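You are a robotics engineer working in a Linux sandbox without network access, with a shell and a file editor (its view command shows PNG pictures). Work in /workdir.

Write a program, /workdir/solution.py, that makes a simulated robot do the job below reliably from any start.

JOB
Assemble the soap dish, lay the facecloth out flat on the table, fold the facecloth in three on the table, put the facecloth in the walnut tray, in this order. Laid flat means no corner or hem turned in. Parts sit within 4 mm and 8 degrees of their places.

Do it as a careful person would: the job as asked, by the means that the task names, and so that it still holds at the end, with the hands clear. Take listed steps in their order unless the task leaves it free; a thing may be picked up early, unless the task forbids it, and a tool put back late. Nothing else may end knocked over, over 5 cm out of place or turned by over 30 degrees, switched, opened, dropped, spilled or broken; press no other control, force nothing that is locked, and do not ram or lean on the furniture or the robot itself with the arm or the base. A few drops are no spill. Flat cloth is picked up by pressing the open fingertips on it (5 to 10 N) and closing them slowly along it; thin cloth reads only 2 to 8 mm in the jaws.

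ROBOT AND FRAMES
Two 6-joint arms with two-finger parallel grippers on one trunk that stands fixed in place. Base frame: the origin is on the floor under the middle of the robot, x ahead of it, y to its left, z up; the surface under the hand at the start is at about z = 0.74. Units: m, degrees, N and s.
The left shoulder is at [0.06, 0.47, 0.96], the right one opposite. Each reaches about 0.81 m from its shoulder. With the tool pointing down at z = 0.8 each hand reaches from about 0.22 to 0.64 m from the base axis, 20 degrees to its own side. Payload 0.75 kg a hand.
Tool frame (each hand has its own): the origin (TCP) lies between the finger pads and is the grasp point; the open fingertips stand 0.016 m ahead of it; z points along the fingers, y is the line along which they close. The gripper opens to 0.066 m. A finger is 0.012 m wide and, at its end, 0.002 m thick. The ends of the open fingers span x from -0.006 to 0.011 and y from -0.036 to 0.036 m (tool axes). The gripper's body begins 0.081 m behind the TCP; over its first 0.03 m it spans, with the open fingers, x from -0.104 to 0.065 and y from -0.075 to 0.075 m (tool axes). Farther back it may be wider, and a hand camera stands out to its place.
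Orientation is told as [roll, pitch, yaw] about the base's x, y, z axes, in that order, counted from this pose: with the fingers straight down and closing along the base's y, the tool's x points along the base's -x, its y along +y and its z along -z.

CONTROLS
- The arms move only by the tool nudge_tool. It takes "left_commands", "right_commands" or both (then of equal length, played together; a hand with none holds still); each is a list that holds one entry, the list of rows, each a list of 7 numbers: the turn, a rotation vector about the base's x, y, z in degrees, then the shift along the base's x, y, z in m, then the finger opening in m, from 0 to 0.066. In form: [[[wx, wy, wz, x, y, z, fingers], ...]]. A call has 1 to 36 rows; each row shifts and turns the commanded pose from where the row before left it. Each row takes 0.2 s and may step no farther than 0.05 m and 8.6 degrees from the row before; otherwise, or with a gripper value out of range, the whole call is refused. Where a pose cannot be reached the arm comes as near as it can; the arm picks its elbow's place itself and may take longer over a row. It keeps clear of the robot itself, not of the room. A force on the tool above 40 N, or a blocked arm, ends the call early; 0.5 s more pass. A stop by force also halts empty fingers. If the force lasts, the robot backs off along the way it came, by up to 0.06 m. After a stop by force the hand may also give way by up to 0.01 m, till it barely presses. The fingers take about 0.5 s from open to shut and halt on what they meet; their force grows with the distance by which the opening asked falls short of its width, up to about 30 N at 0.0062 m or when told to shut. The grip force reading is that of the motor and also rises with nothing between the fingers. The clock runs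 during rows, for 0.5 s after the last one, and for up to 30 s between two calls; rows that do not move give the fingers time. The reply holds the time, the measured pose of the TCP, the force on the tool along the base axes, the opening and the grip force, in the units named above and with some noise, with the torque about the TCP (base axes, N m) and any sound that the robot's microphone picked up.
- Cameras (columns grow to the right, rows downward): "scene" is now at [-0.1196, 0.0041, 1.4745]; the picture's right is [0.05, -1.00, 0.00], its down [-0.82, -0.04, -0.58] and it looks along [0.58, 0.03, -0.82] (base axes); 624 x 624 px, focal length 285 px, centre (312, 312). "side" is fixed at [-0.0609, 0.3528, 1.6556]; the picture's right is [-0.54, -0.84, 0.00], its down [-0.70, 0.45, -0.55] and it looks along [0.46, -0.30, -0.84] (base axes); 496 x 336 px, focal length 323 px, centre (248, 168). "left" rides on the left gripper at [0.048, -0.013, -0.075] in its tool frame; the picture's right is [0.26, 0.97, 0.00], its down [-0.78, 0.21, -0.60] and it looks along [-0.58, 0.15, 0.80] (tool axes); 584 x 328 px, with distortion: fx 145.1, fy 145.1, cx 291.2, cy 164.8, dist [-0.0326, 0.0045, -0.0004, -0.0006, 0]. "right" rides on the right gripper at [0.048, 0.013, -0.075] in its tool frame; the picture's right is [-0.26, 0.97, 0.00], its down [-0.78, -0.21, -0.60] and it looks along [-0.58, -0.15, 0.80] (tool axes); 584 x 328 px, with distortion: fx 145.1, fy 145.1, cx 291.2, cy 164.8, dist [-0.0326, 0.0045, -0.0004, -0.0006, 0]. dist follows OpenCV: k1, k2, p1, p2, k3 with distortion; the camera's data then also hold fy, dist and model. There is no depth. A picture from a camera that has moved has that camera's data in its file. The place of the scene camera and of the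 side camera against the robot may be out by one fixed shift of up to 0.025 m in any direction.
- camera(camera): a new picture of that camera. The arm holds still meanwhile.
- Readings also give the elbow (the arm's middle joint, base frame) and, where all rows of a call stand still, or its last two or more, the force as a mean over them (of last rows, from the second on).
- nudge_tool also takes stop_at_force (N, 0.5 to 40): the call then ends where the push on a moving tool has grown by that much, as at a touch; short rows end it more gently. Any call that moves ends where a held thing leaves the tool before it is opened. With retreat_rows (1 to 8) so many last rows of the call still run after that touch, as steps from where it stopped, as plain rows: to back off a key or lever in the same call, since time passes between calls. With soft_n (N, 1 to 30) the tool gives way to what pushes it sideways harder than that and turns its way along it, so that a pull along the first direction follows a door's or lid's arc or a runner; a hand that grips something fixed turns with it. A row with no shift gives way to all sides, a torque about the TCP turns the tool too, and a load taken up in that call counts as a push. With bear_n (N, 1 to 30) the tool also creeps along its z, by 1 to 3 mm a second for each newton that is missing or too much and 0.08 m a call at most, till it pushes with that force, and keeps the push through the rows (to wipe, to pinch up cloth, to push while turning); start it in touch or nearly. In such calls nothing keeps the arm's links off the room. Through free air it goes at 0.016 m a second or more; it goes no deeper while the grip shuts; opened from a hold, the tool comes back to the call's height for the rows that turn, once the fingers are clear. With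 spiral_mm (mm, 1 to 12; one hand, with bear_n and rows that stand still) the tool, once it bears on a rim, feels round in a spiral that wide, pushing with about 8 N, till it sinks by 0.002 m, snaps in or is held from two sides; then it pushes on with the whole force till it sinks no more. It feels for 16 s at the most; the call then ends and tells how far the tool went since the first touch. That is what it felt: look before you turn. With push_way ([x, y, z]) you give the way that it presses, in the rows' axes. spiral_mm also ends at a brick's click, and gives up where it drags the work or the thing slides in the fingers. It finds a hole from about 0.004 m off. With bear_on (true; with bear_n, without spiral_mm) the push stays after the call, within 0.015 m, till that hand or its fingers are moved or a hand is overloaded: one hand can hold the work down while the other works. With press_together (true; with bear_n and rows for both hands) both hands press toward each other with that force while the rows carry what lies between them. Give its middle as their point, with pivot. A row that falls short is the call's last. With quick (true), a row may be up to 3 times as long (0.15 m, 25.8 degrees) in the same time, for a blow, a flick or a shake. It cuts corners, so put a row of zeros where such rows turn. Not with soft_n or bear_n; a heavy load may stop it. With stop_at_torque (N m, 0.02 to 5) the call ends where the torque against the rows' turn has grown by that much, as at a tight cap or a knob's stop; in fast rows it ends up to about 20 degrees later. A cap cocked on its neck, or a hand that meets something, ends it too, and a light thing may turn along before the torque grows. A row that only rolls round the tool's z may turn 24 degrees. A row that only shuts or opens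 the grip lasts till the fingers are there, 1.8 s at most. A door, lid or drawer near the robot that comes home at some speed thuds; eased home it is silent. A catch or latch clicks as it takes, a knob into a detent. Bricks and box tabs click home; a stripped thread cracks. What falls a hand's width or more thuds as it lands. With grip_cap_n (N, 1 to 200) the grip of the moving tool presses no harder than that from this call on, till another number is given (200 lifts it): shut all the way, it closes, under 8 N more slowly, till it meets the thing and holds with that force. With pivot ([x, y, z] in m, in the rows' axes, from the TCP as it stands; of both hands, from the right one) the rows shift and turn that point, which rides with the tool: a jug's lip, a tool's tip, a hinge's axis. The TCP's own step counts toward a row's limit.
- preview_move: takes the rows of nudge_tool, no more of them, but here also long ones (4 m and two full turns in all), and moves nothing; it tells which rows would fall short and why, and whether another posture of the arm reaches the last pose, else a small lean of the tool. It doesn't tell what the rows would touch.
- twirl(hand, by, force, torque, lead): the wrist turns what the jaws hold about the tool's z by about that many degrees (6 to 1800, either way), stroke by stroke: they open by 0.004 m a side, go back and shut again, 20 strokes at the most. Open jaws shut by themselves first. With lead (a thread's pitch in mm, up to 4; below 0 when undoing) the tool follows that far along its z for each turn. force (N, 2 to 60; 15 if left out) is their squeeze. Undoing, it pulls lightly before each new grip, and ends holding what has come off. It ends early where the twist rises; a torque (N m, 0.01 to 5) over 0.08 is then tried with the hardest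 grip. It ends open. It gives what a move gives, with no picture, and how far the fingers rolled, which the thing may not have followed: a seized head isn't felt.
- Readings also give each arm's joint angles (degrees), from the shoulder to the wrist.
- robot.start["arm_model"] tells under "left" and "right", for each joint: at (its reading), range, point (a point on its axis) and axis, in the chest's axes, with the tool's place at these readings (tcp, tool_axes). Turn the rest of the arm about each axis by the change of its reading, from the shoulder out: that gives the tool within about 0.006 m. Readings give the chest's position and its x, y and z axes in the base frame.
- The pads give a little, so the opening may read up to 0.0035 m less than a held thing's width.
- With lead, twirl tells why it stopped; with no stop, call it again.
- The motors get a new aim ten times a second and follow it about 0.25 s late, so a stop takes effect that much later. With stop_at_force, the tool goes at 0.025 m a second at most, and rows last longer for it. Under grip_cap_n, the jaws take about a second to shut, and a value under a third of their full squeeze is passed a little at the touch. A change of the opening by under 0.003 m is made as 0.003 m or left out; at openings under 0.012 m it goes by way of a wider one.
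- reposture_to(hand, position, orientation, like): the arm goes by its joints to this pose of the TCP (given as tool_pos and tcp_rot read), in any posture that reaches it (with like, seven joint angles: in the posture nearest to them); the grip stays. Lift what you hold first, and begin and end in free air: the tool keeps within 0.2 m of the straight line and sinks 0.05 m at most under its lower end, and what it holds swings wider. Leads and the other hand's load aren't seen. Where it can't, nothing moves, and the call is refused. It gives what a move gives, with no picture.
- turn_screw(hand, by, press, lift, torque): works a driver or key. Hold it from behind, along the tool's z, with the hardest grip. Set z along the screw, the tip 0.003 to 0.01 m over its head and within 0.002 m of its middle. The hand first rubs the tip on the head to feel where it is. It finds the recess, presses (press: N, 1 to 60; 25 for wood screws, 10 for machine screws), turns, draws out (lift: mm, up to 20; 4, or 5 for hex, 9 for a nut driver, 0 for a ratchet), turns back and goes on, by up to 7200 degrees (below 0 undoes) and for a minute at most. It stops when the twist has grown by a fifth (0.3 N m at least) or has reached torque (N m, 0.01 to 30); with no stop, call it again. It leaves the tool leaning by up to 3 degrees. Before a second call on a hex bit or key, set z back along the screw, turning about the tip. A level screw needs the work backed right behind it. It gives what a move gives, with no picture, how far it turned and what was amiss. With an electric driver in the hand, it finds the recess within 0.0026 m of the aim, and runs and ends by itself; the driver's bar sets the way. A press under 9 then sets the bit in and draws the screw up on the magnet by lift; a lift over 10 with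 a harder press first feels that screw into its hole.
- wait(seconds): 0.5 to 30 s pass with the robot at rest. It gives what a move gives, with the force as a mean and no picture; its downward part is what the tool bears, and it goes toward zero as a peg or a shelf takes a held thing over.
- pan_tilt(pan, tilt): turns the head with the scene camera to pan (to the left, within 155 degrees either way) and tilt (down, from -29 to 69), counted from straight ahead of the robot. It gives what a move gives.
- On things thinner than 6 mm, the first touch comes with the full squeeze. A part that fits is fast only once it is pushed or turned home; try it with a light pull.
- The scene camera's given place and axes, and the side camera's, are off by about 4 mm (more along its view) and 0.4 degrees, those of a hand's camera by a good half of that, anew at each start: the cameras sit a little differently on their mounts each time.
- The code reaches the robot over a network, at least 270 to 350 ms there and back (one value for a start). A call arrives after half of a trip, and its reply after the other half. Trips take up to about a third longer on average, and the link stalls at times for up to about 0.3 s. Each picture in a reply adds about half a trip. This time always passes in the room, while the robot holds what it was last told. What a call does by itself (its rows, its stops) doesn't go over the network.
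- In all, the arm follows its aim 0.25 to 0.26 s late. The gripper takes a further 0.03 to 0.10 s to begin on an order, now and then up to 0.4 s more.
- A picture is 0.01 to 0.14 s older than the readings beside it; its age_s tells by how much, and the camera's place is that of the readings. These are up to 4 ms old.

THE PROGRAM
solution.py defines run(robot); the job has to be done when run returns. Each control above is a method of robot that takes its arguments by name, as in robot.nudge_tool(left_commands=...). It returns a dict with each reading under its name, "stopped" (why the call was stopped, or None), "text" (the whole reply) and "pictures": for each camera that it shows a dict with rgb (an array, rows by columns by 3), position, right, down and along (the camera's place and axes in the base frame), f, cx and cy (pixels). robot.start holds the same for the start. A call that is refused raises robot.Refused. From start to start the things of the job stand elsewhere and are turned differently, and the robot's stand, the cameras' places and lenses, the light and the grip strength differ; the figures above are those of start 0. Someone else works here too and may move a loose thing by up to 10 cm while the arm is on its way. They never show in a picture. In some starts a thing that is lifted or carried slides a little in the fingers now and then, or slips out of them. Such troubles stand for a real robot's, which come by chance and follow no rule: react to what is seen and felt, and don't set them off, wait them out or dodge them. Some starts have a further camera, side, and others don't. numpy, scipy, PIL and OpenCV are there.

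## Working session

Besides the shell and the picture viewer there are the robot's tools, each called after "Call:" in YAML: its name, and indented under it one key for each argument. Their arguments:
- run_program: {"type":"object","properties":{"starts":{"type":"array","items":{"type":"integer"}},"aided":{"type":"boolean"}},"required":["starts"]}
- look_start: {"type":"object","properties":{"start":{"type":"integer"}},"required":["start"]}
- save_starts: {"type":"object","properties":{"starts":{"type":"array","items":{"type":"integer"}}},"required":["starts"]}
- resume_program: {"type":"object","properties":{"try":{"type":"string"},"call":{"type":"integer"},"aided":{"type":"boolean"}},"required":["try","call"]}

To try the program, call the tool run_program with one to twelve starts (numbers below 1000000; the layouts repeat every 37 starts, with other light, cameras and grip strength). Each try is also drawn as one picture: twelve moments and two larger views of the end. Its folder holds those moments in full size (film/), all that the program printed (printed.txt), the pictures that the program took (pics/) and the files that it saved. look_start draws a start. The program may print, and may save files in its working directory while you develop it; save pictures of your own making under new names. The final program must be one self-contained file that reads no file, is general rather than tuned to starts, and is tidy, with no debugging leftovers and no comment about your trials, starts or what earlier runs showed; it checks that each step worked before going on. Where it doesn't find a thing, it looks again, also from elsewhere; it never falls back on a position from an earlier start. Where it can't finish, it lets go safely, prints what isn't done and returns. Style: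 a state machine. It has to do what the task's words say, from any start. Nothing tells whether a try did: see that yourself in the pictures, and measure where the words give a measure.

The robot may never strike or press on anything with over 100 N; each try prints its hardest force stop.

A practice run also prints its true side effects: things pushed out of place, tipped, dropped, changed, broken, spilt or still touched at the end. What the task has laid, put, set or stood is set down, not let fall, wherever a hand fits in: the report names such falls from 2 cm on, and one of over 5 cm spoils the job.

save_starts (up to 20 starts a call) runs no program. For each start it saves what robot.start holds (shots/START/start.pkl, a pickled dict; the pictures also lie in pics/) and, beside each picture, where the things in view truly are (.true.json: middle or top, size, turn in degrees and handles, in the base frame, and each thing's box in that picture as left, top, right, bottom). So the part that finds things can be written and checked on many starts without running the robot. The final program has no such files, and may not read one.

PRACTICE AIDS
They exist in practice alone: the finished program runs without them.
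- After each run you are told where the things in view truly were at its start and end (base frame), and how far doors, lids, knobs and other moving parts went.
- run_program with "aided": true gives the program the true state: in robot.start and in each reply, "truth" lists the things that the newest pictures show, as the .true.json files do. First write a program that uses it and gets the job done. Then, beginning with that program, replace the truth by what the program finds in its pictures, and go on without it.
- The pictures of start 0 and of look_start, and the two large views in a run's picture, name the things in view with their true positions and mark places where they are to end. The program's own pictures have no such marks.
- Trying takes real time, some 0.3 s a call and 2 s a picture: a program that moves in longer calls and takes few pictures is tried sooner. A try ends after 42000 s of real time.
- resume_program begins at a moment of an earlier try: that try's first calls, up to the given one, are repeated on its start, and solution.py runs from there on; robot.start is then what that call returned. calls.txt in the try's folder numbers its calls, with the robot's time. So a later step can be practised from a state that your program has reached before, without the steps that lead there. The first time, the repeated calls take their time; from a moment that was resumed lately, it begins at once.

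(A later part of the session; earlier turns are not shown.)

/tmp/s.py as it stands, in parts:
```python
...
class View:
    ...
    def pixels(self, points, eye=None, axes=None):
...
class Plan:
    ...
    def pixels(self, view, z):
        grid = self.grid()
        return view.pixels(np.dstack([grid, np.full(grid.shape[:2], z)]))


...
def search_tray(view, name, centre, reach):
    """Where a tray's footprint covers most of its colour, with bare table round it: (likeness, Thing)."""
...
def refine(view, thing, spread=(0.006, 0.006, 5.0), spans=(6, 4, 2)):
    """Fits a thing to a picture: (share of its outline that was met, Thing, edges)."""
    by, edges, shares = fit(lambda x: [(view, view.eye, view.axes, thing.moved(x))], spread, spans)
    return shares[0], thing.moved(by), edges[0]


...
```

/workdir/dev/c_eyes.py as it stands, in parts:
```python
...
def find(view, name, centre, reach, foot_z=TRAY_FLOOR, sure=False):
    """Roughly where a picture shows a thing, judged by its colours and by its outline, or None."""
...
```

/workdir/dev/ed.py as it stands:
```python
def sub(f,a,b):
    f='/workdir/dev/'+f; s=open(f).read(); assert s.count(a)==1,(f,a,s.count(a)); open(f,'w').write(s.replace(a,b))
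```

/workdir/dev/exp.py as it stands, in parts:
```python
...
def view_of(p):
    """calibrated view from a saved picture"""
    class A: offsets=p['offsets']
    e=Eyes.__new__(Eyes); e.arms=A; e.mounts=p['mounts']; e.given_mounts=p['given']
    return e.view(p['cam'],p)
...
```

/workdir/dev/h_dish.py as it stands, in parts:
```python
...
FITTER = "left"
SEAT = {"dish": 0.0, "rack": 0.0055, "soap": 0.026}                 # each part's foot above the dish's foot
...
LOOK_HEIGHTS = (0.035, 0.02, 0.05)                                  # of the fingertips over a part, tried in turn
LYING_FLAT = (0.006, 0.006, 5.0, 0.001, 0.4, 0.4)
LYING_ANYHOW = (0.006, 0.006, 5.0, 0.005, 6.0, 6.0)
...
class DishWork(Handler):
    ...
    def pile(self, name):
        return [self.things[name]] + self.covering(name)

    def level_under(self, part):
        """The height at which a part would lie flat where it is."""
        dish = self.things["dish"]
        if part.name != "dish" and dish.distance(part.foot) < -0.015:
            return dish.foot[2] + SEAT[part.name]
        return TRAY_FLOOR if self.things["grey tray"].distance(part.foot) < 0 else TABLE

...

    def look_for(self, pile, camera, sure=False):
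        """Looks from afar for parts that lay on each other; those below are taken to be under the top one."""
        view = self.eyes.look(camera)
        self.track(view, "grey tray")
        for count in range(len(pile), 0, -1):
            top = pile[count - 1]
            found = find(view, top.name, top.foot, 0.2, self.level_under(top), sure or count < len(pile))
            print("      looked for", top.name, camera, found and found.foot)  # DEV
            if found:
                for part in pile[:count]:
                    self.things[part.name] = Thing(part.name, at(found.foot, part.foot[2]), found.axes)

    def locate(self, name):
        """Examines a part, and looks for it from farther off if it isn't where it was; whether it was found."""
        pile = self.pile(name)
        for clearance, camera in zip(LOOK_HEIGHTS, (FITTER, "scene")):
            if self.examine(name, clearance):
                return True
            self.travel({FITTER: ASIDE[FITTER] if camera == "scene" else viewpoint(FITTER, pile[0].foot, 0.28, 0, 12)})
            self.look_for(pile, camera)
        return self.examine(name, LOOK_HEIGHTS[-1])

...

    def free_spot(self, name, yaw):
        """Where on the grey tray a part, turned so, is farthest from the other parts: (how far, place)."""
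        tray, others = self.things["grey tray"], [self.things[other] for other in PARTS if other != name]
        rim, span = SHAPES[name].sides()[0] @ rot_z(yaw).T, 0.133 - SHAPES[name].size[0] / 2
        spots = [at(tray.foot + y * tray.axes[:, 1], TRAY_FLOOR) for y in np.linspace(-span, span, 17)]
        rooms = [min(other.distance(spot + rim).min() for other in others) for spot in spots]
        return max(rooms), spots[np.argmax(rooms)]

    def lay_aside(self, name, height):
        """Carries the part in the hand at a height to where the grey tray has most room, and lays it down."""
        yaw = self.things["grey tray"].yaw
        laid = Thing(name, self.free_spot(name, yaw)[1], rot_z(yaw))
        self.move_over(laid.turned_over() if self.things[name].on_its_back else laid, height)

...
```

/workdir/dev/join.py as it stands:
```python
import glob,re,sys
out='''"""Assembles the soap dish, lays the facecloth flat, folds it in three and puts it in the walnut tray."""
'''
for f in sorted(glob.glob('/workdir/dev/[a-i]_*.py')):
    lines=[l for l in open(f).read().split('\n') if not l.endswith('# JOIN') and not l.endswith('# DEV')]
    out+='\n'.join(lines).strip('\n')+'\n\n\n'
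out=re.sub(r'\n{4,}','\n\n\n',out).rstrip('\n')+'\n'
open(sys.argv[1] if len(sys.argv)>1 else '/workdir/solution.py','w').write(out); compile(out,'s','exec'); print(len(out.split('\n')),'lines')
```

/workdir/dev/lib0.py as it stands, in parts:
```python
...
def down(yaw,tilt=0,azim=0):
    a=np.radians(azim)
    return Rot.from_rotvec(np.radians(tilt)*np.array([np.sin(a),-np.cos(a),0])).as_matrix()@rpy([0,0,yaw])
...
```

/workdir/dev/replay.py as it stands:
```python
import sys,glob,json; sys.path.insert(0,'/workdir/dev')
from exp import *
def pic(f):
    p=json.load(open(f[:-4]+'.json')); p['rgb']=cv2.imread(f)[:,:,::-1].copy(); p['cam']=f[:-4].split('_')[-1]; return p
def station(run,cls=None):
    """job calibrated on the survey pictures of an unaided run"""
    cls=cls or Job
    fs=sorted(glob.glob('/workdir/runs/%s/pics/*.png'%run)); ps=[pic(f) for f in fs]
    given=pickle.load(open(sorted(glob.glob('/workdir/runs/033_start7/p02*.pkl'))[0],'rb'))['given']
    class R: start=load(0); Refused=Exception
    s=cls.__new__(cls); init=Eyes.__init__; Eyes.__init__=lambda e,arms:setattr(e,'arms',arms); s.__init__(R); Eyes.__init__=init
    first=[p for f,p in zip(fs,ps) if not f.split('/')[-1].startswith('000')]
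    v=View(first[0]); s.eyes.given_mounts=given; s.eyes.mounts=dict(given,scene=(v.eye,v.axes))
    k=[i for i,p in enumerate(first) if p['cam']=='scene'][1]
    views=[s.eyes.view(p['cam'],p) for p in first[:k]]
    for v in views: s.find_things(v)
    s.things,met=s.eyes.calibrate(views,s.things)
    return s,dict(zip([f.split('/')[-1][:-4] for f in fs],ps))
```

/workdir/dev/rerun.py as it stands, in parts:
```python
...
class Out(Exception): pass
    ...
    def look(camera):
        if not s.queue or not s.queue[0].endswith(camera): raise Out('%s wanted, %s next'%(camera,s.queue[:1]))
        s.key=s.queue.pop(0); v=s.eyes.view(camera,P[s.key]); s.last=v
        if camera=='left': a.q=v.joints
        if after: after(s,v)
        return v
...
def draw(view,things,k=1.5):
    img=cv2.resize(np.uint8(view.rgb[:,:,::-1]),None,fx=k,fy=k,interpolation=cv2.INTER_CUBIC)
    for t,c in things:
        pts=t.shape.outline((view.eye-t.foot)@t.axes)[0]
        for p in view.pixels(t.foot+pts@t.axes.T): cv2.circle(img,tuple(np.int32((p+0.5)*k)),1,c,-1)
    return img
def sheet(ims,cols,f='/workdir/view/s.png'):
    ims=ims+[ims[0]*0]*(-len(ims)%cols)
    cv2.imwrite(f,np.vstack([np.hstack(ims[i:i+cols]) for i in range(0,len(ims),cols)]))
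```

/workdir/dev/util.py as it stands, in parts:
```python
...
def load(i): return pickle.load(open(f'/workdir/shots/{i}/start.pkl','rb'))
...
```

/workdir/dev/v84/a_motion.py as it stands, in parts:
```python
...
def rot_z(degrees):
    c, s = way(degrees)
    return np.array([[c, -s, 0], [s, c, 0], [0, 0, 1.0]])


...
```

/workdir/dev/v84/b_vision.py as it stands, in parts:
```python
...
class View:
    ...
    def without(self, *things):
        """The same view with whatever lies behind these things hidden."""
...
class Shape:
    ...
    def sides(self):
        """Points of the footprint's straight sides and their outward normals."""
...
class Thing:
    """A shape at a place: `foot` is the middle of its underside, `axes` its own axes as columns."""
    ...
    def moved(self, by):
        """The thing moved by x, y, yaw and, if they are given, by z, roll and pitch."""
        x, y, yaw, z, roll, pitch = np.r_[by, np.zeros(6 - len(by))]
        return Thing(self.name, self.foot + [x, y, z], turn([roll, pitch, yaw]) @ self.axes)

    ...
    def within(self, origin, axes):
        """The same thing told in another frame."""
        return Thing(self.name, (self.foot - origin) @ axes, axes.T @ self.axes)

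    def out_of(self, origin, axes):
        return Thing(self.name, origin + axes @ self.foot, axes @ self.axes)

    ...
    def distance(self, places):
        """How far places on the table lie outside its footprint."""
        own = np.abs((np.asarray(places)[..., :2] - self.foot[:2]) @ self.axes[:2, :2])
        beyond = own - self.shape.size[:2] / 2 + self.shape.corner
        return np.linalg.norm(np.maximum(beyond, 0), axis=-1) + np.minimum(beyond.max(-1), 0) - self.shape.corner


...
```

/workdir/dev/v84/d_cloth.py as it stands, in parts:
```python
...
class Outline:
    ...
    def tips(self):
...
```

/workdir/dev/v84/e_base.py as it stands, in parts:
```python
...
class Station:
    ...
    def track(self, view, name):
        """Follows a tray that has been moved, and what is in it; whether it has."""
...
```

Call:
run_program:
  starts: [0,1,2,3,4,5,6,8,11,18,27,34]
  aided: true

```text
start 0: the program ran to its end; ended at 141 s after 104 calls; force stops 0; side effects: none; picture: runs/085_start0/film.png
truly, at the start (base frame, m): china soap dish middle [0.283, 0.198, 0.755], turned -1.0 degrees; bamboo soap rack middle [0.284, 0.298, 0.756], turned -1.0 degrees; pink rose soap middle [0.285, 0.386, 0.758], turned -1.0 degrees; facecloth middle [0.536, 0.316, 0.757], its own corners [[0.64, 0.279, 0.753], [0.553, 0.354, 0.742], [0.555, 0.388, 0.756], [0.485, 0.198, 0.743]], 35% lying open; table top [0.588, -0.128, 0.74], turned 90.0 degrees; walnut tray top [0.416, -0.32, 0.746], turned 74.0 degrees; grey soap tray middle [0.284, 0.286, 0.746], turned -91.0 degrees; walnut tray middle [0.416, -0.32, 0.753], turned -106.0 degrees
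truly, at the end (base frame, m): china soap dish middle [0.283, 0.196, 0.755], turned 0.0 degrees; bamboo soap rack middle [0.282, 0.195, 0.762], turned -1.0 degrees; pink rose soap middle [0.282, 0.195, 0.785], turned -1.0 degrees; facecloth middle [0.536, 0.316, 0.757], its own corners [[0.64, 0.279, 0.753], [0.553, 0.354, 0.742], [0.555, 0.388, 0.756], [0.485, 0.198, 0.743]], 35% lying open; table top [0.588, -0.128, 0.74], turned 90.0 degrees; walnut tray top [0.416, -0.32, 0.746], turned 74.0 degrees
assemble p0 c33  put rack
fooled ('soap', 'tray', 0, 0.053, 0)
   looked scene True grey tray [ 2. -0.] dish [-2.  3.]
   aside dish [0.283, 0.196, 0.755] y0.0 t0 | rack [0.282, 0.195, 0.762] y-1.0 t0 | soap [0.284, 0.381, 0.761] y0.0 t0 |
assemble p9 c70  put soap GONE MOVED grey tray look_scene
assemble p21 c99  put soap
assemble p29 c103 
   assembled dish [0.283, 0.196, 0.755] y0.0 t0 | rack [0.282, 0.195, 0.762] y-1.0 t0 | soap [0.282, 0.195, 0.785] y-1.0 t0 |

start 1: the program ran to its end; ended at 151 s after 104 calls; force stops 0; side effects: none; picture: runs/085_start1/film.png
truly, at the start (base frame, m): china soap dish middle [0.271, 0.165, 0.755], turned 0.0 degrees; bamboo soap rack middle [0.271, 0.265, 0.756], turned 0.0 degrees; pink rose soap middle [0.27, 0.353, 0.758], turned 0.0 degrees; facecloth middle [0.524, 0.217, 0.757], its own corners [[0.64, 0.216, 0.746], [0.529, 0.264, 0.743], [0.527, 0.277, 0.759], [0.442, 0.08, 0.743]], 35% lying open; table top [0.588, -0.178, 0.74], turned 90.0 degrees; walnut tray top [0.386, -0.408, 0.746], turned 92.0 degrees; grey soap tray middle [0.271, 0.253, 0.746], turned -90.0 degrees
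truly, at the end (base frame, m): china soap dish middle [0.271, 0.16, 0.755], turned 1.0 degrees; bamboo soap rack middle [0.27, 0.161, 0.762], turned 1.0 degrees; pink rose soap middle [0.27, 0.159, 0.785], turned 1.0 degrees; facecloth middle [0.524, 0.217, 0.757], its own corners [[0.64, 0.216, 0.746], [0.529, 0.264, 0.743], [0.527, 0.277, 0.759], [0.442, 0.08, 0.743]], 35% lying open; table top [0.588, -0.178, 0.74], turned 90.0 degrees; walnut tray top [0.386, -0.408, 0.746], turned 92.0 degrees; walnut tray middle [0.386, -0.408, 0.753], turned -88.0 degrees
fooled ('rack', 'tray', 0.02, -0.07, 6)
   looked scene True grey tray [ 2. -0.] dish [3. 1.]
   aside dish [0.271, 0.165, 0.755] y0.0 t0 | rack [0.271, 0.264, 0.758] y1.0 t3 | soap [0.27, 0.353, 0.758] y0.0 t0 |
assemble p0 c38  put rack GONE MOVED grey tray look_scene
assemble p12 c70  put rack
assemble p21 c99  put soap
assemble p29 c103 
   assembled dish [0.271, 0.16, 0.755] y1.0 t0 | rack [0.27, 0.161, 0.762] y1.0 t0 | soap [0.27, 0.159, 0.785] y1.0 t0 |

start 2: the program ran to its end; ended at 149 s after 104 calls; force stops 0; side effects: none; picture: runs/085_start2/film.png
truly, at the start (base frame, m): china soap dish middle [0.286, 0.238, 0.755], turned 2.0 degrees; bamboo soap rack middle [0.3, 0.353, 0.756], turned -173.0 degrees; pink rose soap middle [0.28, 0.426, 0.758], turned 2.0 degrees; facecloth middle [0.541, 0.34, 0.758], its own corners [[0.65, 0.362, 0.763], [0.539, 0.389, 0.743], [0.528, 0.413, 0.768], [0.479, 0.19, 0.743]], 36% lying open; table top [0.588, -0.129, 0.74], turned 90.0 degrees; walnut tray top [0.387, -0.327, 0.746], turned 83.0 degrees; grey soap tray middle [0.283, 0.326, 0.746], turned -88.0 degrees; walnut tray middle [0.387, -0.327, 0.753], turned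 -97.0 degrees
truly, at the end (base frame, m): china soap dish middle [0.286, 0.235, 0.755], turned 2.0 degrees; bamboo soap rack middle [0.285, 0.235, 0.762], turned -178.0 degrees; pink rose soap middle [0.284, 0.234, 0.785], turned 2.0 degrees; facecloth middle [0.541, 0.34, 0.758], its own corners [[0.65, 0.362, 0.763], [0.539, 0.389, 0.743], [0.528, 0.413, 0.768], [0.479, 0.19, 0.743]], 36% lying open; table top [0.588, -0.129, 0.74], turned 90.0 degrees; walnut tray top [0.387, -0.327, 0.746], turned 83.0 degrees
assemble p0 c33  put rack
fooled ('soap', 'tray', -0.03, -0.08, -8)
   looked scene True grey tray [ 2. -0.] dish [3. 4.]
   aside dish [0.286, 0.235, 0.755] y2.0 t0 | rack [0.285, 0.235, 0.762] y-178.0 t0 | soap [0.28, 0.422, 0.76] y2.0 t0 |
assemble p9 c70  put soap GONE MOVED grey tray look_scene
assemble p21 c99  put soap
assemble p29 c103 
   assembled dish [0.286, 0.235, 0.755] y2.0 t0 | rack [0.285, 0.235, 0.762] y-178.0 t0 | soap [0.284, 0.234, 0.785] y2.0 t0 |

start 3: the program ran to its end; ended at 168 s after 119 calls; force stops 0; side effects: none; picture: runs/085_start3/film.png
truly, at the start (base frame, m): china soap dish middle [0.289, 0.099, 0.755], turned 3.0 degrees; bamboo soap rack middle [0.283, 0.199, 0.756], turned 3.0 degrees; pink rose soap middle [0.278, 0.287, 0.758], turned 3.0 degrees; facecloth middle [0.533, 0.24, 0.757], its own corners [[0.652, 0.215, 0.747], [0.547, 0.288, 0.743], [0.497, 0.37, 0.764], [0.451, 0.122, 0.743]], 38% lying open; table top [0.588, -0.229, 0.74], turned 90.0 degrees; walnut tray top [0.397, -0.441, 0.746], turned 69.0 degrees; grey soap tray middle [0.284, 0.187, 0.746], turned -87.0 degrees
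truly, at the end (base frame, m): china soap dish middle [0.289, 0.097, 0.755], turned 3.0 degrees; bamboo soap rack middle [0.288, 0.097, 0.762], turned 4.0 degrees; pink rose soap middle [0.289, 0.095, 0.785], turned 4.0 degrees; facecloth middle [0.533, 0.24, 0.757], its own corners [[0.652, 0.215, 0.747], [0.547, 0.288, 0.743], [0.497, 0.37, 0.764], [0.451, 0.122, 0.743]], 38% lying open; table top [0.588, -0.229, 0.74], turned 90.0 degrees; walnut tray top [0.397, -0.441, 0.746], turned 69.0 degrees; walnut tray middle [0.397, -0.441, 0.753], turned -111.0 degrees
fooled ('rack', 'dish', 0.03, -0.05, 10)
   looked scene True grey tray [0. 0.] dish [-2.  1.]
   aside dish [0.289, 0.099, 0.755] y3.0 t0 | rack [0.281, 0.199, 0.76] y3.0 t0 | soap [0.278, 0.287, 0.758] y3.0 t0 |
assemble p0 c38  put rack GONE look_scene
assemble p12 c85  put rack
assemble p26 c114  put soap
assemble p34 c118 
   assembled dish [0.289, 0.097, 0.755] y3.0 t0 | rack [0.288, 0.097, 0.762] y4.0 t0 | soap [0.289, 0.095, 0.785] y4.0 t0 |

start 4: the program ran to its end; ended at 156 s after 116 calls; force stops 0; side effects: none; picture: runs/085_start4/film.png
truly, at the start (base frame, m): china soap dish middle [0.298, 0.232, 0.755], turned -4.0 degrees; bamboo soap rack middle [0.305, 0.331, 0.756], turned -4.0 degrees; pink rose soap middle [0.311, 0.419, 0.758], turned -4.0 degrees; facecloth middle [0.539, 0.309, 0.757], its own corners [[0.655, 0.307, 0.746], [0.544, 0.357, 0.743], [0.537, 0.38, 0.762], [0.458, 0.172, 0.744]], 36% lying open; table top [0.588, -0.129, 0.74], turned 90.0 degrees; walnut tray top [0.412, -0.357, 0.746], turned 89.0 degrees; grey soap tray middle [0.304, 0.319, 0.746], turned -94.0 degrees; walnut tray middle [0.412, -0.357, 0.753], turned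 -91.0 degrees
truly, at the end (base frame, m): china soap dish middle [0.298, 0.228, 0.755], turned -4.0 degrees; bamboo soap rack middle [0.298, 0.228, 0.762], turned -4.0 degrees; pink rose soap middle [0.297, 0.228, 0.785], turned -4.0 degrees; facecloth middle [0.539, 0.309, 0.757], its own corners [[0.655, 0.307, 0.746], [0.544, 0.357, 0.743], [0.537, 0.38, 0.762], [0.458, 0.172, 0.744]], 36% lying open; table top [0.588, -0.129, 0.74], turned 90.0 degrees; walnut tray top [0.412, -0.357, 0.746], turned 89.0 degrees
assemble p0 c33  put rack
fooled ('soap', 'dish', 0.05, -0.04, 0)
   looked scene True grey tray [0. 0.] dish [-4.  2.]
   aside dish [0.298, 0.229, 0.755] y-4.0 t0 | rack [0.298, 0.228, 0.762] y-4.0 t0 | soap [0.31, 0.415, 0.759] y-3.0 t0 |
assemble p9 c70  put soap GONE look_scene
assemble p21 c111  put soap
assemble p33 c115 
   assembled dish [0.298, 0.228, 0.755] y-4.0 t0 | rack [0.298, 0.228, 0.762] y-4.0 t0 | soap [0.297, 0.228, 0.785] y-4.0 t0 |

start 5: the program ran to its end; ended at 169 s after 131 calls; force stops 0; side effects: none; picture: runs/085_start5/film.png
truly, at the start (base frame, m): china soap dish middle [0.304, 0.111, 0.755], turned 2.0 degrees; bamboo soap rack middle [0.3, 0.211, 0.756], turned 2.0 degrees; pink rose soap middle [0.297, 0.299, 0.758], turned 2.0 degrees; facecloth middle [0.521, 0.145, 0.757], its own corners [[0.62, 0.116, 0.771], [0.537, 0.179, 0.742], [0.547, 0.207, 0.762], [0.458, 0.026, 0.743]], 34% lying open; table top [0.588, -0.229, 0.74], turned 90.0 degrees; walnut tray top [0.384, -0.415, 0.746], turned 85.0 degrees; grey soap tray middle [0.3, 0.199, 0.746], turned -88.0 degrees; walnut tray middle [0.384, -0.415, 0.753], turned -95.0 degrees
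truly, at the end (base frame, m): china soap dish middle [0.304, 0.109, 0.755], turned 2.0 degrees; bamboo soap rack middle [0.304, 0.108, 0.762], turned 2.0 degrees; pink rose soap middle [0.305, 0.106, 0.785], turned 2.0 degrees; facecloth middle [0.521, 0.145, 0.757], its own corners [[0.62, 0.116, 0.771], [0.537, 0.179, 0.742], [0.547, 0.207, 0.762], [0.458, 0.026, 0.743]], 34% lying open; table top [0.588, -0.229, 0.74], turned 90.0 degrees; walnut tray top [0.384, -0.415, 0.746], turned 85.0 degrees; walnut tray middle [0.384, -0.415, 0.753], turned -95.0 degrees
fooled ('rack', 'tray', 0.06, 0.03, 0)
   looked scene True grey tray [ 0. -0.] dish [0. 0.]
   aside dish [0.304, 0.111, 0.755] y2.0 t0 | rack [0.299, 0.208, 0.757] y2.0 t0 | soap [0.297, 0.299, 0.758] y2.0 t0 |
assemble p0 c38  put rack GONE MOVED grey tray look_scene
assemble p12 c70  put rack
assemble p21 c126  put soap
assemble p38 c130 
   assembled dish [0.304, 0.109, 0.755] y2.0 t0 | rack [0.304, 0.108, 0.762] y2.0 t0 | soap [0.305, 0.106, 0.785] y2.0 t0 |

start 6: the program ran to its end; ended at 147 s after 104 calls; force stops 0; side effects: none; picture: runs/085_start6/film.png
truly, at the start (base frame, m): china soap dish middle [0.294, 0.104, 0.755], turned -7.0 degrees; bamboo soap rack middle [0.307, 0.203, 0.756], turned -7.0 degrees; pink rose soap middle [0.296, 0.29, 0.758], turned 129.0 degrees; facecloth middle [0.548, 0.168, 0.758], its own corners [[0.664, 0.18, 0.746], [0.544, 0.222, 0.743], [0.546, 0.239, 0.763], [0.504, 0.015, 0.743]], 34% lying open; table top [0.588, -0.229, 0.74], turned 90.0 degrees; walnut tray top [0.411, -0.438, 0.746], turned 76.0 degrees; grey soap tray middle [0.305, 0.192, 0.746], turned -97.0 degrees; walnut tray middle [0.411, -0.438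, 0.753], turned -104.0 degrees
truly, at the end (base frame, m): china soap dish middle [0.294, 0.101, 0.755], turned -7.0 degrees; bamboo soap rack middle [0.295, 0.1, 0.762], turned -7.0 degrees; pink rose soap middle [0.293, 0.1, 0.785], turned 174.0 degrees; facecloth middle [0.548, 0.168, 0.758], its own corners [[0.664, 0.18, 0.746], [0.544, 0.222, 0.743], [0.546, 0.239, 0.763], [0.504, 0.015, 0.743]], 34% lying open; table top [0.588, -0.229, 0.74], turned 90.0 degrees; walnut tray top [0.411, -0.438, 0.746], turned 76.0 degrees; walnut tray middle [0.411, -0.438, 0.753], turned -104.0 degrees
assemble p0 c33  put rack
fooled ('soap', 'tray', 0.07, 0, 10)
   looked scene True grey tray [ 2. -1.] dish [5. 4.]
   aside dish [0.294, 0.101, 0.755] y-7.0 t0 | rack [0.295, 0.1, 0.762] y-7.0 t0 | soap [0.317, 0.286, 0.762] y173.0 t1 |
assemble p9 c70  put soap GONE MOVED grey tray look_scene
assemble p21 c99  put soap
assemble p29 c103 
   assembled dish [0.294, 0.101, 0.755] y-7.0 t0 | rack [0.295, 0.1, 0.762] y-7.0 t0 | soap [0.293, 0.1, 0.785] y174.0 t0 |

start 8: the program ran to its end; ended at 144 s after 104 calls; force stops 0; side effects: none; picture: runs/085_start8/film.png
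truly, at the start (base frame, m): china soap dish middle [0.255, 0.154, 0.755], turned -5.0 degrees; bamboo soap rack middle [0.263, 0.254, 0.756], turned -5.0 degrees; pink rose soap middle [0.27, 0.342, 0.758], turned -5.0 degrees; facecloth middle [0.506, 0.29, 0.757], its own corners [[0.621, 0.295, 0.744], [0.508, 0.332, 0.743], [0.512, 0.355, 0.762], [0.431, 0.147, 0.743]], 35% lying open; table top [0.538, -0.178, 0.74], turned 90.0 degrees; walnut tray top [0.395, -0.378, 0.746], turned 88.0 degrees; grey soap tray middle [0.262, 0.242, 0.746], turned -95.0 degrees; walnut tray middle [0.395, -0.378, 0.753], turned -92.0 degrees
truly, at the end (base frame, m): china soap dish middle [0.255, 0.151, 0.755], turned -5.0 degrees; bamboo soap rack middle [0.257, 0.151, 0.762], turned -4.0 degrees; pink rose soap middle [0.256, 0.15, 0.785], turned -4.0 degrees; facecloth middle [0.506, 0.29, 0.757], its own corners [[0.621, 0.295, 0.744], [0.508, 0.332, 0.743], [0.512, 0.355, 0.762], [0.431, 0.147, 0.743]], 35% lying open; table top [0.538, -0.178, 0.74], turned 90.0 degrees; walnut tray top [0.395, -0.378, 0.746], turned 88.0 degrees; walnut tray middle [0.395, -0.378, 0.753], turned -92.0 degrees
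fooled ('rack', 'tray', 0, 0.09, 0)
   looked scene True grey tray [ 0. -0.] dish [5. 1.]
   aside dish [0.255, 0.154, 0.755] y-5.0 t0 | rack [0.263, 0.253, 0.759] y-4.0 t0 | soap [0.27, 0.342, 0.758] y-5.0 t0 |
assemble p0 c38  put rack GONE MOVED grey tray look_scene
assemble p12 c70  put rack
assemble p21 c99  put soap
assemble p29 c103 
   assembled dish [0.255, 0.151, 0.755] y-5.0 t0 | rack [0.257, 0.151, 0.762] y-4.0 t0 | soap [0.256, 0.15, 0.785] y-4.0 t0 |

start 11: the program ran to its end; ended at 144 s after 104 calls; force stops 0; side effects: none; picture: runs/085_start11/film.png
truly, at the start (base frame, m): china soap dish middle [0.293, 0.243, 0.755], turned 2.0 degrees; bamboo soap rack middle [0.333, 0.325, 0.754], turned -2.0 degrees; pink rose soap middle [0.285, 0.431, 0.758], turned 2.0 degrees; facecloth middle [0.588, 0.295, 0.757], its own corners [[0.707, 0.278, 0.743], [0.597, 0.341, 0.743], [0.595, 0.371, 0.762], [0.503, 0.163, 0.743]], 36% lying open; table top [0.588, -0.128, 0.74], turned 90.0 degrees; walnut tray top [0.435, -0.373, 0.746], turned 83.0 degrees; grey soap tray middle [0.289, 0.331, 0.746], turned -88.0 degrees; walnut tray middle [0.435, -0.373, 0.753], turned -97.0 degrees
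truly, at the end (base frame, m): china soap dish middle [0.293, 0.241, 0.755], turned 2.0 degrees; bamboo soap rack middle [0.292, 0.241, 0.762], turned 2.0 degrees; pink rose soap middle [0.293, 0.242, 0.785], turned 2.0 degrees; facecloth middle [0.588, 0.295, 0.757], its own corners [[0.707, 0.278, 0.743], [0.597, 0.341, 0.743], [0.595, 0.371, 0.762], [0.503, 0.163, 0.743]], 36% lying open; table top [0.588, -0.128, 0.74], turned 90.0 degrees; walnut tray top [0.435, -0.373, 0.746], turned 83.0 degrees
assemble p0 c33  put rack
fooled ('soap', 'dish', 0, 0.06, -10)
   looked scene True grey tray [0. 0.] dish [-5. -0.]
   aside dish [0.293, 0.241, 0.755] y2.0 t0 | rack [0.292, 0.241, 0.762] y2.0 t0 | soap [0.285, 0.427, 0.76] y2.0 t0 |
assemble p9 c70  put soap GONE look_scene
assemble p21 c99  put soap
assemble p29 c103 
   assembled dish [0.293, 0.241, 0.755] y2.0 t0 | rack [0.292, 0.241, 0.762] y2.0 t0 | soap [0.293, 0.242, 0.785] y2.0 t0 |

start 18: the program ran to its end; ended at 140 s after 104 calls; force stops 0; side effects: none; picture: runs/085_start18/film.png
truly, at the start (base frame, m): china soap dish middle [0.264, 0.059, 0.755], turned 7.0 degrees; bamboo soap rack middle [0.252, 0.158, 0.756], turned 7.0 degrees; pink rose soap middle [0.241, 0.246, 0.758], turned 7.0 degrees; facecloth middle [0.494, 0.168, 0.757], its own corners [[0.607, 0.157, 0.744], [0.498, 0.213, 0.743], [0.438, 0.293, 0.772], [0.414, 0.03, 0.743]], 38% lying open; table top [0.538, -0.279, 0.74], turned 90.0 degrees; walnut tray top [0.396, -0.516, 0.746], turned 92.0 degrees; grey soap tray middle [0.253, 0.147, 0.746], turned -83.0 degrees
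truly, at the end (base frame, m): china soap dish middle [0.264, 0.057, 0.755], turned 8.0 degrees; bamboo soap rack middle [0.263, 0.057, 0.762], turned 8.0 degrees; pink rose soap middle [0.265, 0.056, 0.785], turned 8.0 degrees; facecloth middle [0.494, 0.168, 0.757], its own corners [[0.607, 0.157, 0.744], [0.498, 0.213, 0.743], [0.438, 0.293, 0.772], [0.414, 0.03, 0.743]], 38% lying open; table top [0.538, -0.279, 0.74], turned 90.0 degrees; walnut tray top [0.396, -0.516, 0.746], turned 92.0 degrees; walnut tray middle [0.396, -0.516, 0.753], turned -88.0 degrees
fooled ('rack', 'dish', 0, 0.025, 0)
   looked scene True grey tray [0. 0.] dish [3. 1.]
   aside dish [0.264, 0.059, 0.755] y7.0 t0 | rack [0.25, 0.159, 0.756] y7.0 t0 | soap [0.241, 0.246, 0.758] y7.0 t0 |
assemble p0 c38  put rack GONE look_scene
assemble p12 c70  put rack
assemble p21 c99  put soap
assemble p29 c103 
   assembled dish [0.264, 0.057, 0.755] y8.0 t0 | rack [0.263, 0.057, 0.762] y8.0 t0 | soap [0.265, 0.056, 0.785] y8.0 t0 |

start 27: the program ran to its end; ended at 154 s after 104 calls; force stops 0; side effects: none; picture: runs/085_start27/film.png
truly, at the start (base frame, m): china soap dish middle [0.257, 0.184, 0.755], turned 4.0 degrees; bamboo soap rack middle [0.25, 0.284, 0.756], turned 4.0 degrees; pink rose soap middle [0.243, 0.371, 0.758], turned 4.0 degrees; facecloth middle [0.517, 0.257, 0.76], its own corners [[0.614, 0.28, 0.756], [0.512, 0.312, 0.743], [0.532, 0.344, 0.766], [0.456, 0.144, 0.743]], 28% lying open; table top [0.538, -0.178, 0.74], turned 90.0 degrees; walnut tray top [0.4, -0.416, 0.746], turned 66.0 degrees; grey soap tray middle [0.251, 0.272, 0.746], turned -86.0 degrees; walnut tray middle [0.4, -0.416, 0.753], turned -114.0 degrees
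truly, at the end (base frame, m): china soap dish middle [0.258, 0.18, 0.755], turned 4.0 degrees; bamboo soap rack middle [0.258, 0.18, 0.762], turned 4.0 degrees; pink rose soap middle [0.258, 0.178, 0.785], turned 4.0 degrees; facecloth middle [0.517, 0.257, 0.76], its own corners [[0.614, 0.28, 0.756], [0.512, 0.312, 0.743], [0.532, 0.344, 0.766], [0.456, 0.144, 0.743]], 28% lying open; table top [0.538, -0.178, 0.74], turned 90.0 degrees; walnut tray top [0.4, -0.416, 0.746], turned 66.0 degrees; walnut tray middle [0.4, -0.416, 0.753], turned -114.0 degrees
assemble p0 c33  put rack
fooled ('soap', 'tray', 0.01, -0.02, 0)
   looked scene True grey tray [-4. 88.] dish [8. 4.]
   aside dish [0.258, 0.18, 0.755] y4.0 t0 | rack [0.258, 0.18, 0.762] y4.0 t0 | soap [0.244, 0.454, 0.76] y1.0 t1 |
assemble p9 c70  put soap GONE MOVED grey tray look_scene
assemble p21 c99  put soap
assemble p29 c103 
   assembled dish [0.258, 0.18, 0.755] y4.0 t0 | rack [0.258, 0.18, 0.762] y4.0 t0 | soap [0.258, 0.178, 0.785] y4.0 t0 |

start 34: the program ran to its end; ended at 153 s after 107 calls; force stops 0; side effects: none; picture: runs/085_start34/film.png
truly, at the start (base frame, m): china soap dish middle [0.28, 0.247, 0.755], turned -5.0 degrees; bamboo soap rack middle [0.289, 0.346, 0.756], turned -5.0 degrees; pink rose soap middle [0.265, 0.428, 0.758], turned 177.0 degrees; facecloth middle [0.567, 0.328, 0.757], its own corners [[0.676, 0.285, 0.743], [0.582, 0.365, 0.742], [0.598, 0.399, 0.76], [0.506, 0.216, 0.743]], 35% lying open; table top [0.588, -0.129, 0.74], turned 90.0 degrees; walnut tray top [0.394, -0.366, 0.746], turned 98.0 degrees; grey soap tray middle [0.288, 0.334, 0.746], turned -95.0 degrees; walnut tray middle [0.394, -0.366, 0.753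], turned -82.0 degrees
truly, at the end (base frame, m): china soap dish middle [0.279, 0.243, 0.755], turned -5.0 degrees; bamboo soap rack middle [0.279, 0.242, 0.762], turned -6.0 degrees; pink rose soap middle [0.277, 0.243, 0.785], turned 175.0 degrees; facecloth middle [0.567, 0.328, 0.757], its own corners [[0.676, 0.285, 0.743], [0.582, 0.365, 0.742], [0.598, 0.399, 0.76], [0.506, 0.216, 0.743]], 35% lying open; table top [0.588, -0.129, 0.74], turned 90.0 degrees; walnut tray top [0.394, -0.366, 0.746], turned 98.0 degrees
fooled ('rack', 'tray', -0.02, -0.095, 0)
   looked scene True grey tray [ 0. -0.] dish [4. 3.]
   aside dish [0.28, 0.247, 0.755] y-5.0 t0 | rack [0.286, 0.344, 0.759] y-5.0 t0 | soap [0.265, 0.428, 0.758] y177.0 t0 |
assemble p0 c38  put rack GONE MOVED grey tray look_scene
assemble p12 c70  put rack
assemble p21 c102  put soap
assemble p30 c106 
   assembled dish [0.279, 0.243, 0.755] y-5.0 t0 | rack [0.279, 0.242, 0.762] y-6.0 t0 | soap [0.277, 0.243, 0.785] y175.0 t0 |
```

```bash
cd /workdir/dev && python3 join.py /tmp/j.py && cp /tmp/s.py ../solution.py && cat > t_trk.py <<'E'
from rerun import *
ims=[]
for d in sorted(glob.glob('/workdir/runs/085_*')):
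    f=sorted(glob.glob(d+'/p*scene_assemble.pkl'))[0]; p=pickle.load(open(f,'rb')); v=view_of(p)
    known=p['things']['grey tray']; true=pickle.load(open('/workdir/cal/%s.pkl'%d.split('start')[-1],'rb'))['things']['grey tray']
    l,t=search_tray(v,'grey tray',known.foot,0.25); sh,t2,_=refine(v,t,(0.01,0.01,4.0),(8,6,4,2))
    print(d[-8:],'like %.2f share %.2f'%(l,sh),((t.foot-true.foot)*1000).round(),((t2.foot-true.foot)*1000).round(),'true share %.2f'%refine(v,true,(0.002,0.002,0.5),(3,2))[0],'known share %.2f'%refine(v,known,(0.002,0.002,0.5),(3,2))[0])
    im=draw(v,[(t2,(0,0,255))],2); c=np.int32(v.pixels(true.foot)*2); im=im[c[1]-130:c[1]+110,c[0]-220:c[0]+160].copy(); cv2.putText(im,d[-8:],(3,14),0,0.5,(255,0,0),1); ims.append(im)
sheet(ims,4)
E
python3 t_trk.py
```

```text
1938 lines
5_start0 like 0.54 share 0.70 [ 5. -2.  0.] [ 2. -0.  0.] true share 0.70 known share 0.32
5_start1 like 0.43 share 0.75 [ 5. -5.  0.] [ 2. -0.  0.] true share 0.76 known share 0.16
_start11 like 0.56 share 0.67 [0. 0. 0.] [ 1. -1.  0.] true share 0.66 known share 0.66
_start18 like 0.39 share 0.63 [5. 0. 0.] [-1. -1.  0.] true share 0.64 known share 0.64
5_start2 like 0.50 share 0.71 [0. 0. 0.] [ 2. -0.  0.] true share 0.71 known share 0.01
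_start27 like 0.38 share 0.53 [ 5. 85.  0.] [-4. 88.  0.] true share 0.60 known share 0.25
5_start3 like 0.55 share 0.76 [0. 0. 0.] [ 0. -0.  0.] true share 0.76 known share 0.76
_start34 like 0.51 share 0.66 [ 0. -5.  0.] [ 0. -0.  0.] true share 0.67 known share 0.16
5_start4 like 0.62 share 0.80 [0. 0. 0.] [-0. -0.  0.] true share 0.81 known share 0.81
5_start5 like 0.59 share 0.82 [0. 0. 0.] [ 0. -0.  0.] true share 0.83 known share 0.10
5_start6 like 0.59 share 0.76 [0. 0. 0.] [ 2. -1.  0.] true share 0.76 known share 0.06
5_start8 like 0.42 share 0.67 [0. 0. 0.] [ 0. -0.  0.] true share 0.69 known share 0.04
```

View /workdir/view/s.png

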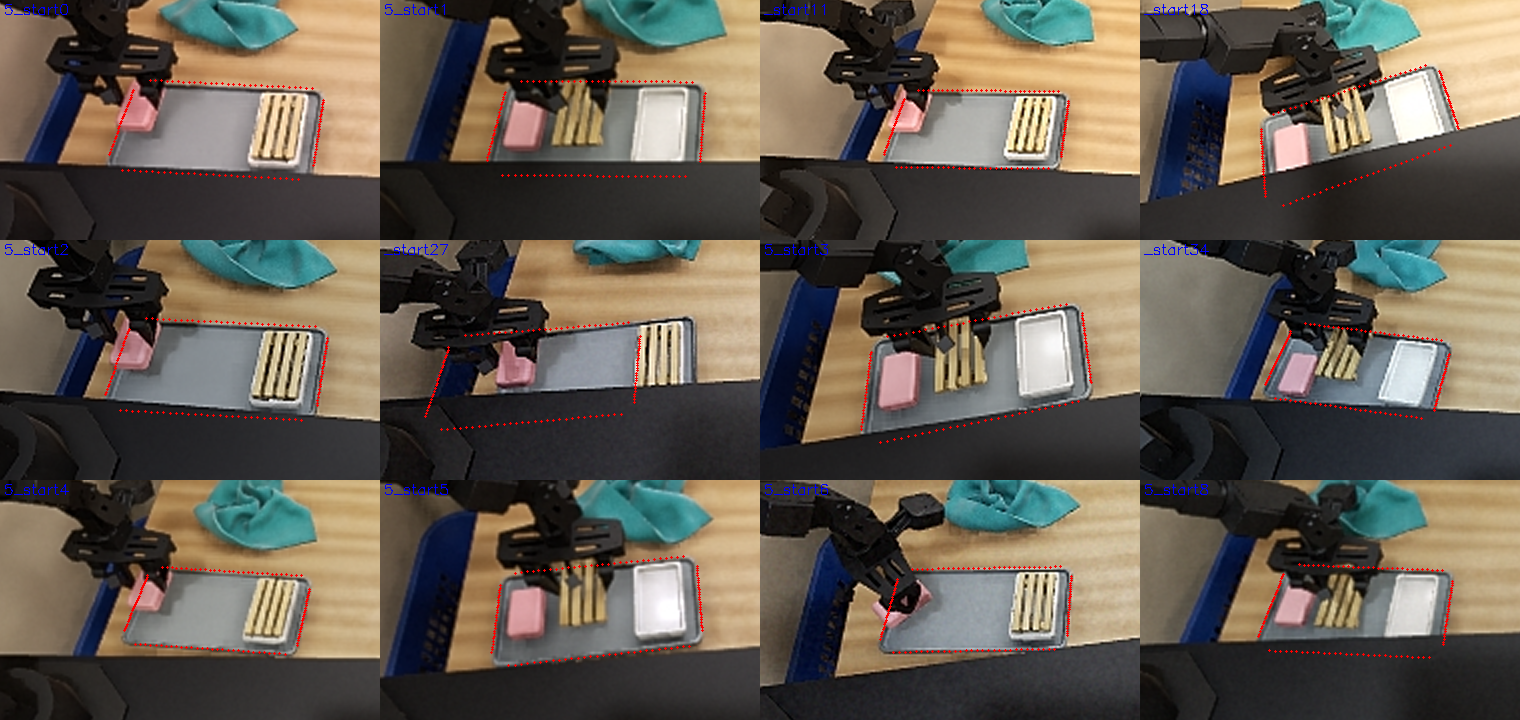

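```bash
cd /workdir/dev && python3 - <<'E'
from ed import sub
s=open('h_dish.py').read()
a=s.index('    def look_for(self'); b=s.index('    def locate(self')
s=s[:a]+'''    def look_for(self, pile, camera, sure=False):
        """Looks from afar for parts that lay on each other; those below are taken to be under the top one."""
        view, parts = self.eyes.look(camera), {}
        for count in range(len(pile), 0, -1):
            top = pile[count - 1]
            found = find(view, top.name, top.foot, 0.2, self.level_under(top), sure or count < len(pile))
            print("      looked for", top.name, camera, found and found.foot)  # DEV
            if found:
                parts.update({p.name: Thing(p.name, at(found.foot, p.foot[2]), found.axes) for p in pile[:count]})
        self.track(view.without(*parts.values()), "grey tray")
        self.things.update(parts)

'''+s[b:]
a=s.index('    def free_spot(self'); b=s.index('    def lay_aside(self')
s=s[:a]+'''    def free_spot(self, name, yaw):
        """The nearest place on the grey tray with ample room for a part turned so, or else the most: (room, place)."""
        tray, others = self.things["grey tray"], [self.things[other] for other in PARTS if other != name]
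        rim, span = SHAPES[name].sides()[0] @ rot_z(yaw).T, 0.133 - SHAPES[name].size[0] / 2
        spots = [at(tray.foot + y * tray.axes[:, 1], TRAY_FLOOR) for y in np.linspace(-span, span, 17)]
        spots.sort(key=lambda spot: np.linalg.norm(spot - self.tips(FITTER)))
        rooms = [min(*(other.distance(spot + rim).min() for other in others), AMPLE) for spot in spots]
        return max(rooms), spots[np.argmax(rooms)]

'''+s[b:]
open('h_dish.py','w').write(s)
sub('h_dish.py','to where the grey tray has most room, and lays it down.','to a free place on the grey tray, and lays it down.')
sub('h_dish.py','LYING_FLAT = (','AMPLE = 0.035                                                       # room between parts that lie side by side\nLYING_FLAT = (')
E
cat > t_trk2.py <<'E'
from rerun import *
import io,contextlib
rng=np.random.default_rng(0)
for d in sorted(glob.glob('/workdir/runs/085_*')):
    f=sorted(glob.glob(d+'/p*scene_assemble.pkl'))[0]; p=pickle.load(open(f,'rb')); v=view_of(p)
    true=pickle.load(open('/workdir/cal/%s.pkl'%d.split('start')[-1],'rb'))['things']
    soap=p['things']['rack'].foot[2]<0.76
    if soap: true['rack']=Thing('rack',true['dish'].foot+SEAT['rack']*UP,true['dish'].axes)
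    s=Job.__new__(Job); s.eyes=type('E',(),dict(look=lambda e,c:v))(); out=[]
    for k in range(4):
        base=true['grey tray']; new=base.moved([*(rng.uniform(0.02,0.1)*way(rng.uniform(0,360))),rng.uniform(-10,10)])
        s.things={n:t if n=='walnut tray' else t.within(base.foot,base.axes).out_of(new.foot,new.axes) for n,t in true.items()}
        with contextlib.redirect_stdout(io.StringIO()): s.look_for([s.things[n] for n in PARTS[:1+soap]],'scene',True)
        out.append('%s %s |'%tuple(((s.things[n].foot-true[n].foot)[:2]*1000).round() for n in ('grey tray','dish')))
    print(d[-8:],soap,*out,flush=True)
E
timeout 570 python3 t_trk2.py
```

```text
5_start0 True [ 2. -0.] [-5. -0.] | [ 2. -0.] [-5. -1.] | [ 2. -0.] [-5. -2.] | [ 2. -0.] [-5. -1.] |
5_start1 False [ 1. -0.] [-0.  1.] | [ 2. -0.] [2. 0.] | [ 1. -0.] [ 1. -0.] | [ 2. -0.] [ 0. -0.] |
_start11 True [ 1. -1.] [-4. -2.] | [ 1. -1.] [-4. -2.] | [ 1. -1.] [-5. -1.] | [ 1. -1.] [-5. -2.] |
_start18 False [-6. -1.] [ 2. -1.] | [-7. -1.] [ 3. -0.] | [-7. -1.] [ 2. -1.] | [-4. -1.] [ 2. -1.] |
5_start2 True [ 2. -0.] [-4. -2.] | [ 2. -0.] [-4. -1.] | [ 2. -0.] [-4. -2.] | [ 2. -0.] [-4. -2.] |
_start27 True [1. 1.] [1. 1.] | [1. 1.] [1. 1.] | [1. 1.] [1. 1.] | [1. 1.] [1. 1.] |
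5_start3 False [ 1. -0.] [-1. -1.] | [ 0. -0.] [-2. -0.] | [ 0. -0.] [-2. -1.] | [ 0. -0.] [-1. -1.] |
_start34 False [-9.  1.] [ 1. -1.] | [-9.  1.] [ 1. -0.] | [-9.  0.] [ 1. -0.] | [-9.  0.] [1. 0.] |
5_start4 True [-0. -1.] [-5. -3.] | [-0. -0.] [-4. -2.] | [-0. -0.] [-3. -2.] | [-0. -0.] [-4. -2.] |
5_start5 False [ 0. -0.] [-1.  1.] | [ 0. -0.] [-1.  1.] | [ 0. -0.] [-1.  1.] | [ 1. -0.] [-2. -1.] |
5_start6 True [ 1. -0.] [-1. -3.] | [ 1. -0.] [-1. -3.] | [ 1. -1.] [-1. -2.] | [ 1. -1.] [-1. -2.] |
5_start8 False [ 2. -0.] [ 7. -0.] | [ 0. -0.] [ 7. -0.] | [-66.  71.] [ 7. -1.] | [29. -3.] [ 6. -1.] |
```

```bash
cd /workdir/dev && python3 - <<'E'
from ed import sub
sub('h_dish.py','''        self.track(view.without(*parts.values()), "grey tray")
''','''        self.track(view.without(*(p for p in parts.values() if p.name == "rack")), "grey tray")     # bamboo is like wood
''')
E
timeout 570 python3 t_trk2.py; awk 'length>120' h_dish.py | grep -v DEV
```

```text
5_start0 True [ 2. -0.] [-5. -0.] | [ 2. -0.] [-5. -1.] | [ 2. -0.] [-5. -2.] | [ 2. -0.] [-5. -1.] |
5_start1 False [ 1. -0.] [-0.  1.] | [ 1. -0.] [2. 0.] | [ 2. -0.] [ 1. -0.] | [ 2. -0.] [ 0. -0.] |
_start11 True [ 1. -1.] [-4. -2.] | [ 1. -1.] [-4. -2.] | [ 2. -1.] [-5. -1.] | [ 1. -1.] [-5. -2.] |
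_start18 False [-1. -1.] [ 2. -1.] | [-1. -1.] [ 3. -0.] | [-1. -1.] [ 2. -1.] | [-1. -1.] [ 2. -1.] |
5_start2 True [ 2. -0.] [-4. -2.] | [ 2. -0.] [-4. -1.] | [ 2. -0.] [-4. -2.] | [ 2. -0.] [-4. -2.] |
_start27 True [1. 1.] [1. 1.] | [1. 1.] [1. 1.] | [1. 1.] [1. 1.] | [1. 1.] [1. 1.] |
5_start3 False [ 0. -0.] [-1. -1.] | [ 0. -0.] [-2. -0.] | [ 0. -0.] [-2. -1.] | [ 0. -0.] [-1. -1.] |
_start34 False [-1. -0.] [ 1. -1.] | [-1. -0.] [ 1. -0.] | [ 0. -0.] [ 1. -0.] | [ 0. -0.] [1. 0.] |
5_start4 True [-0. -1.] [-5. -3.] | [-0. -0.] [-4. -2.] | [-0. -0.] [-3. -2.] | [-0. -0.] [-4. -2.] |
5_start5 False [-0. -0.] [-1.  1.] | [ 0. -0.] [-1.  1.] | [ 0. -0.] [-1.  1.] | [-0. -0.] [-2. -1.] |
5_start6 True [ 1. -0.] [-1. -3.] | [ 1. -0.] [-1. -3.] | [ 1. -1.] [-1. -2.] | [ 1. -1.] [-1. -2.] |
5_start8 False [ 0. -0.] [ 7. -0.] | [ 0. -0.] [ 7. -0.] | [-0. -0.] [ 7. -1.] | [ 0. -0.] [ 6. -1.] |
        self.track(view.without(*(p for p in parts.values() if p.name == "rack")), "grey tray")     # bamboo is like wood
```

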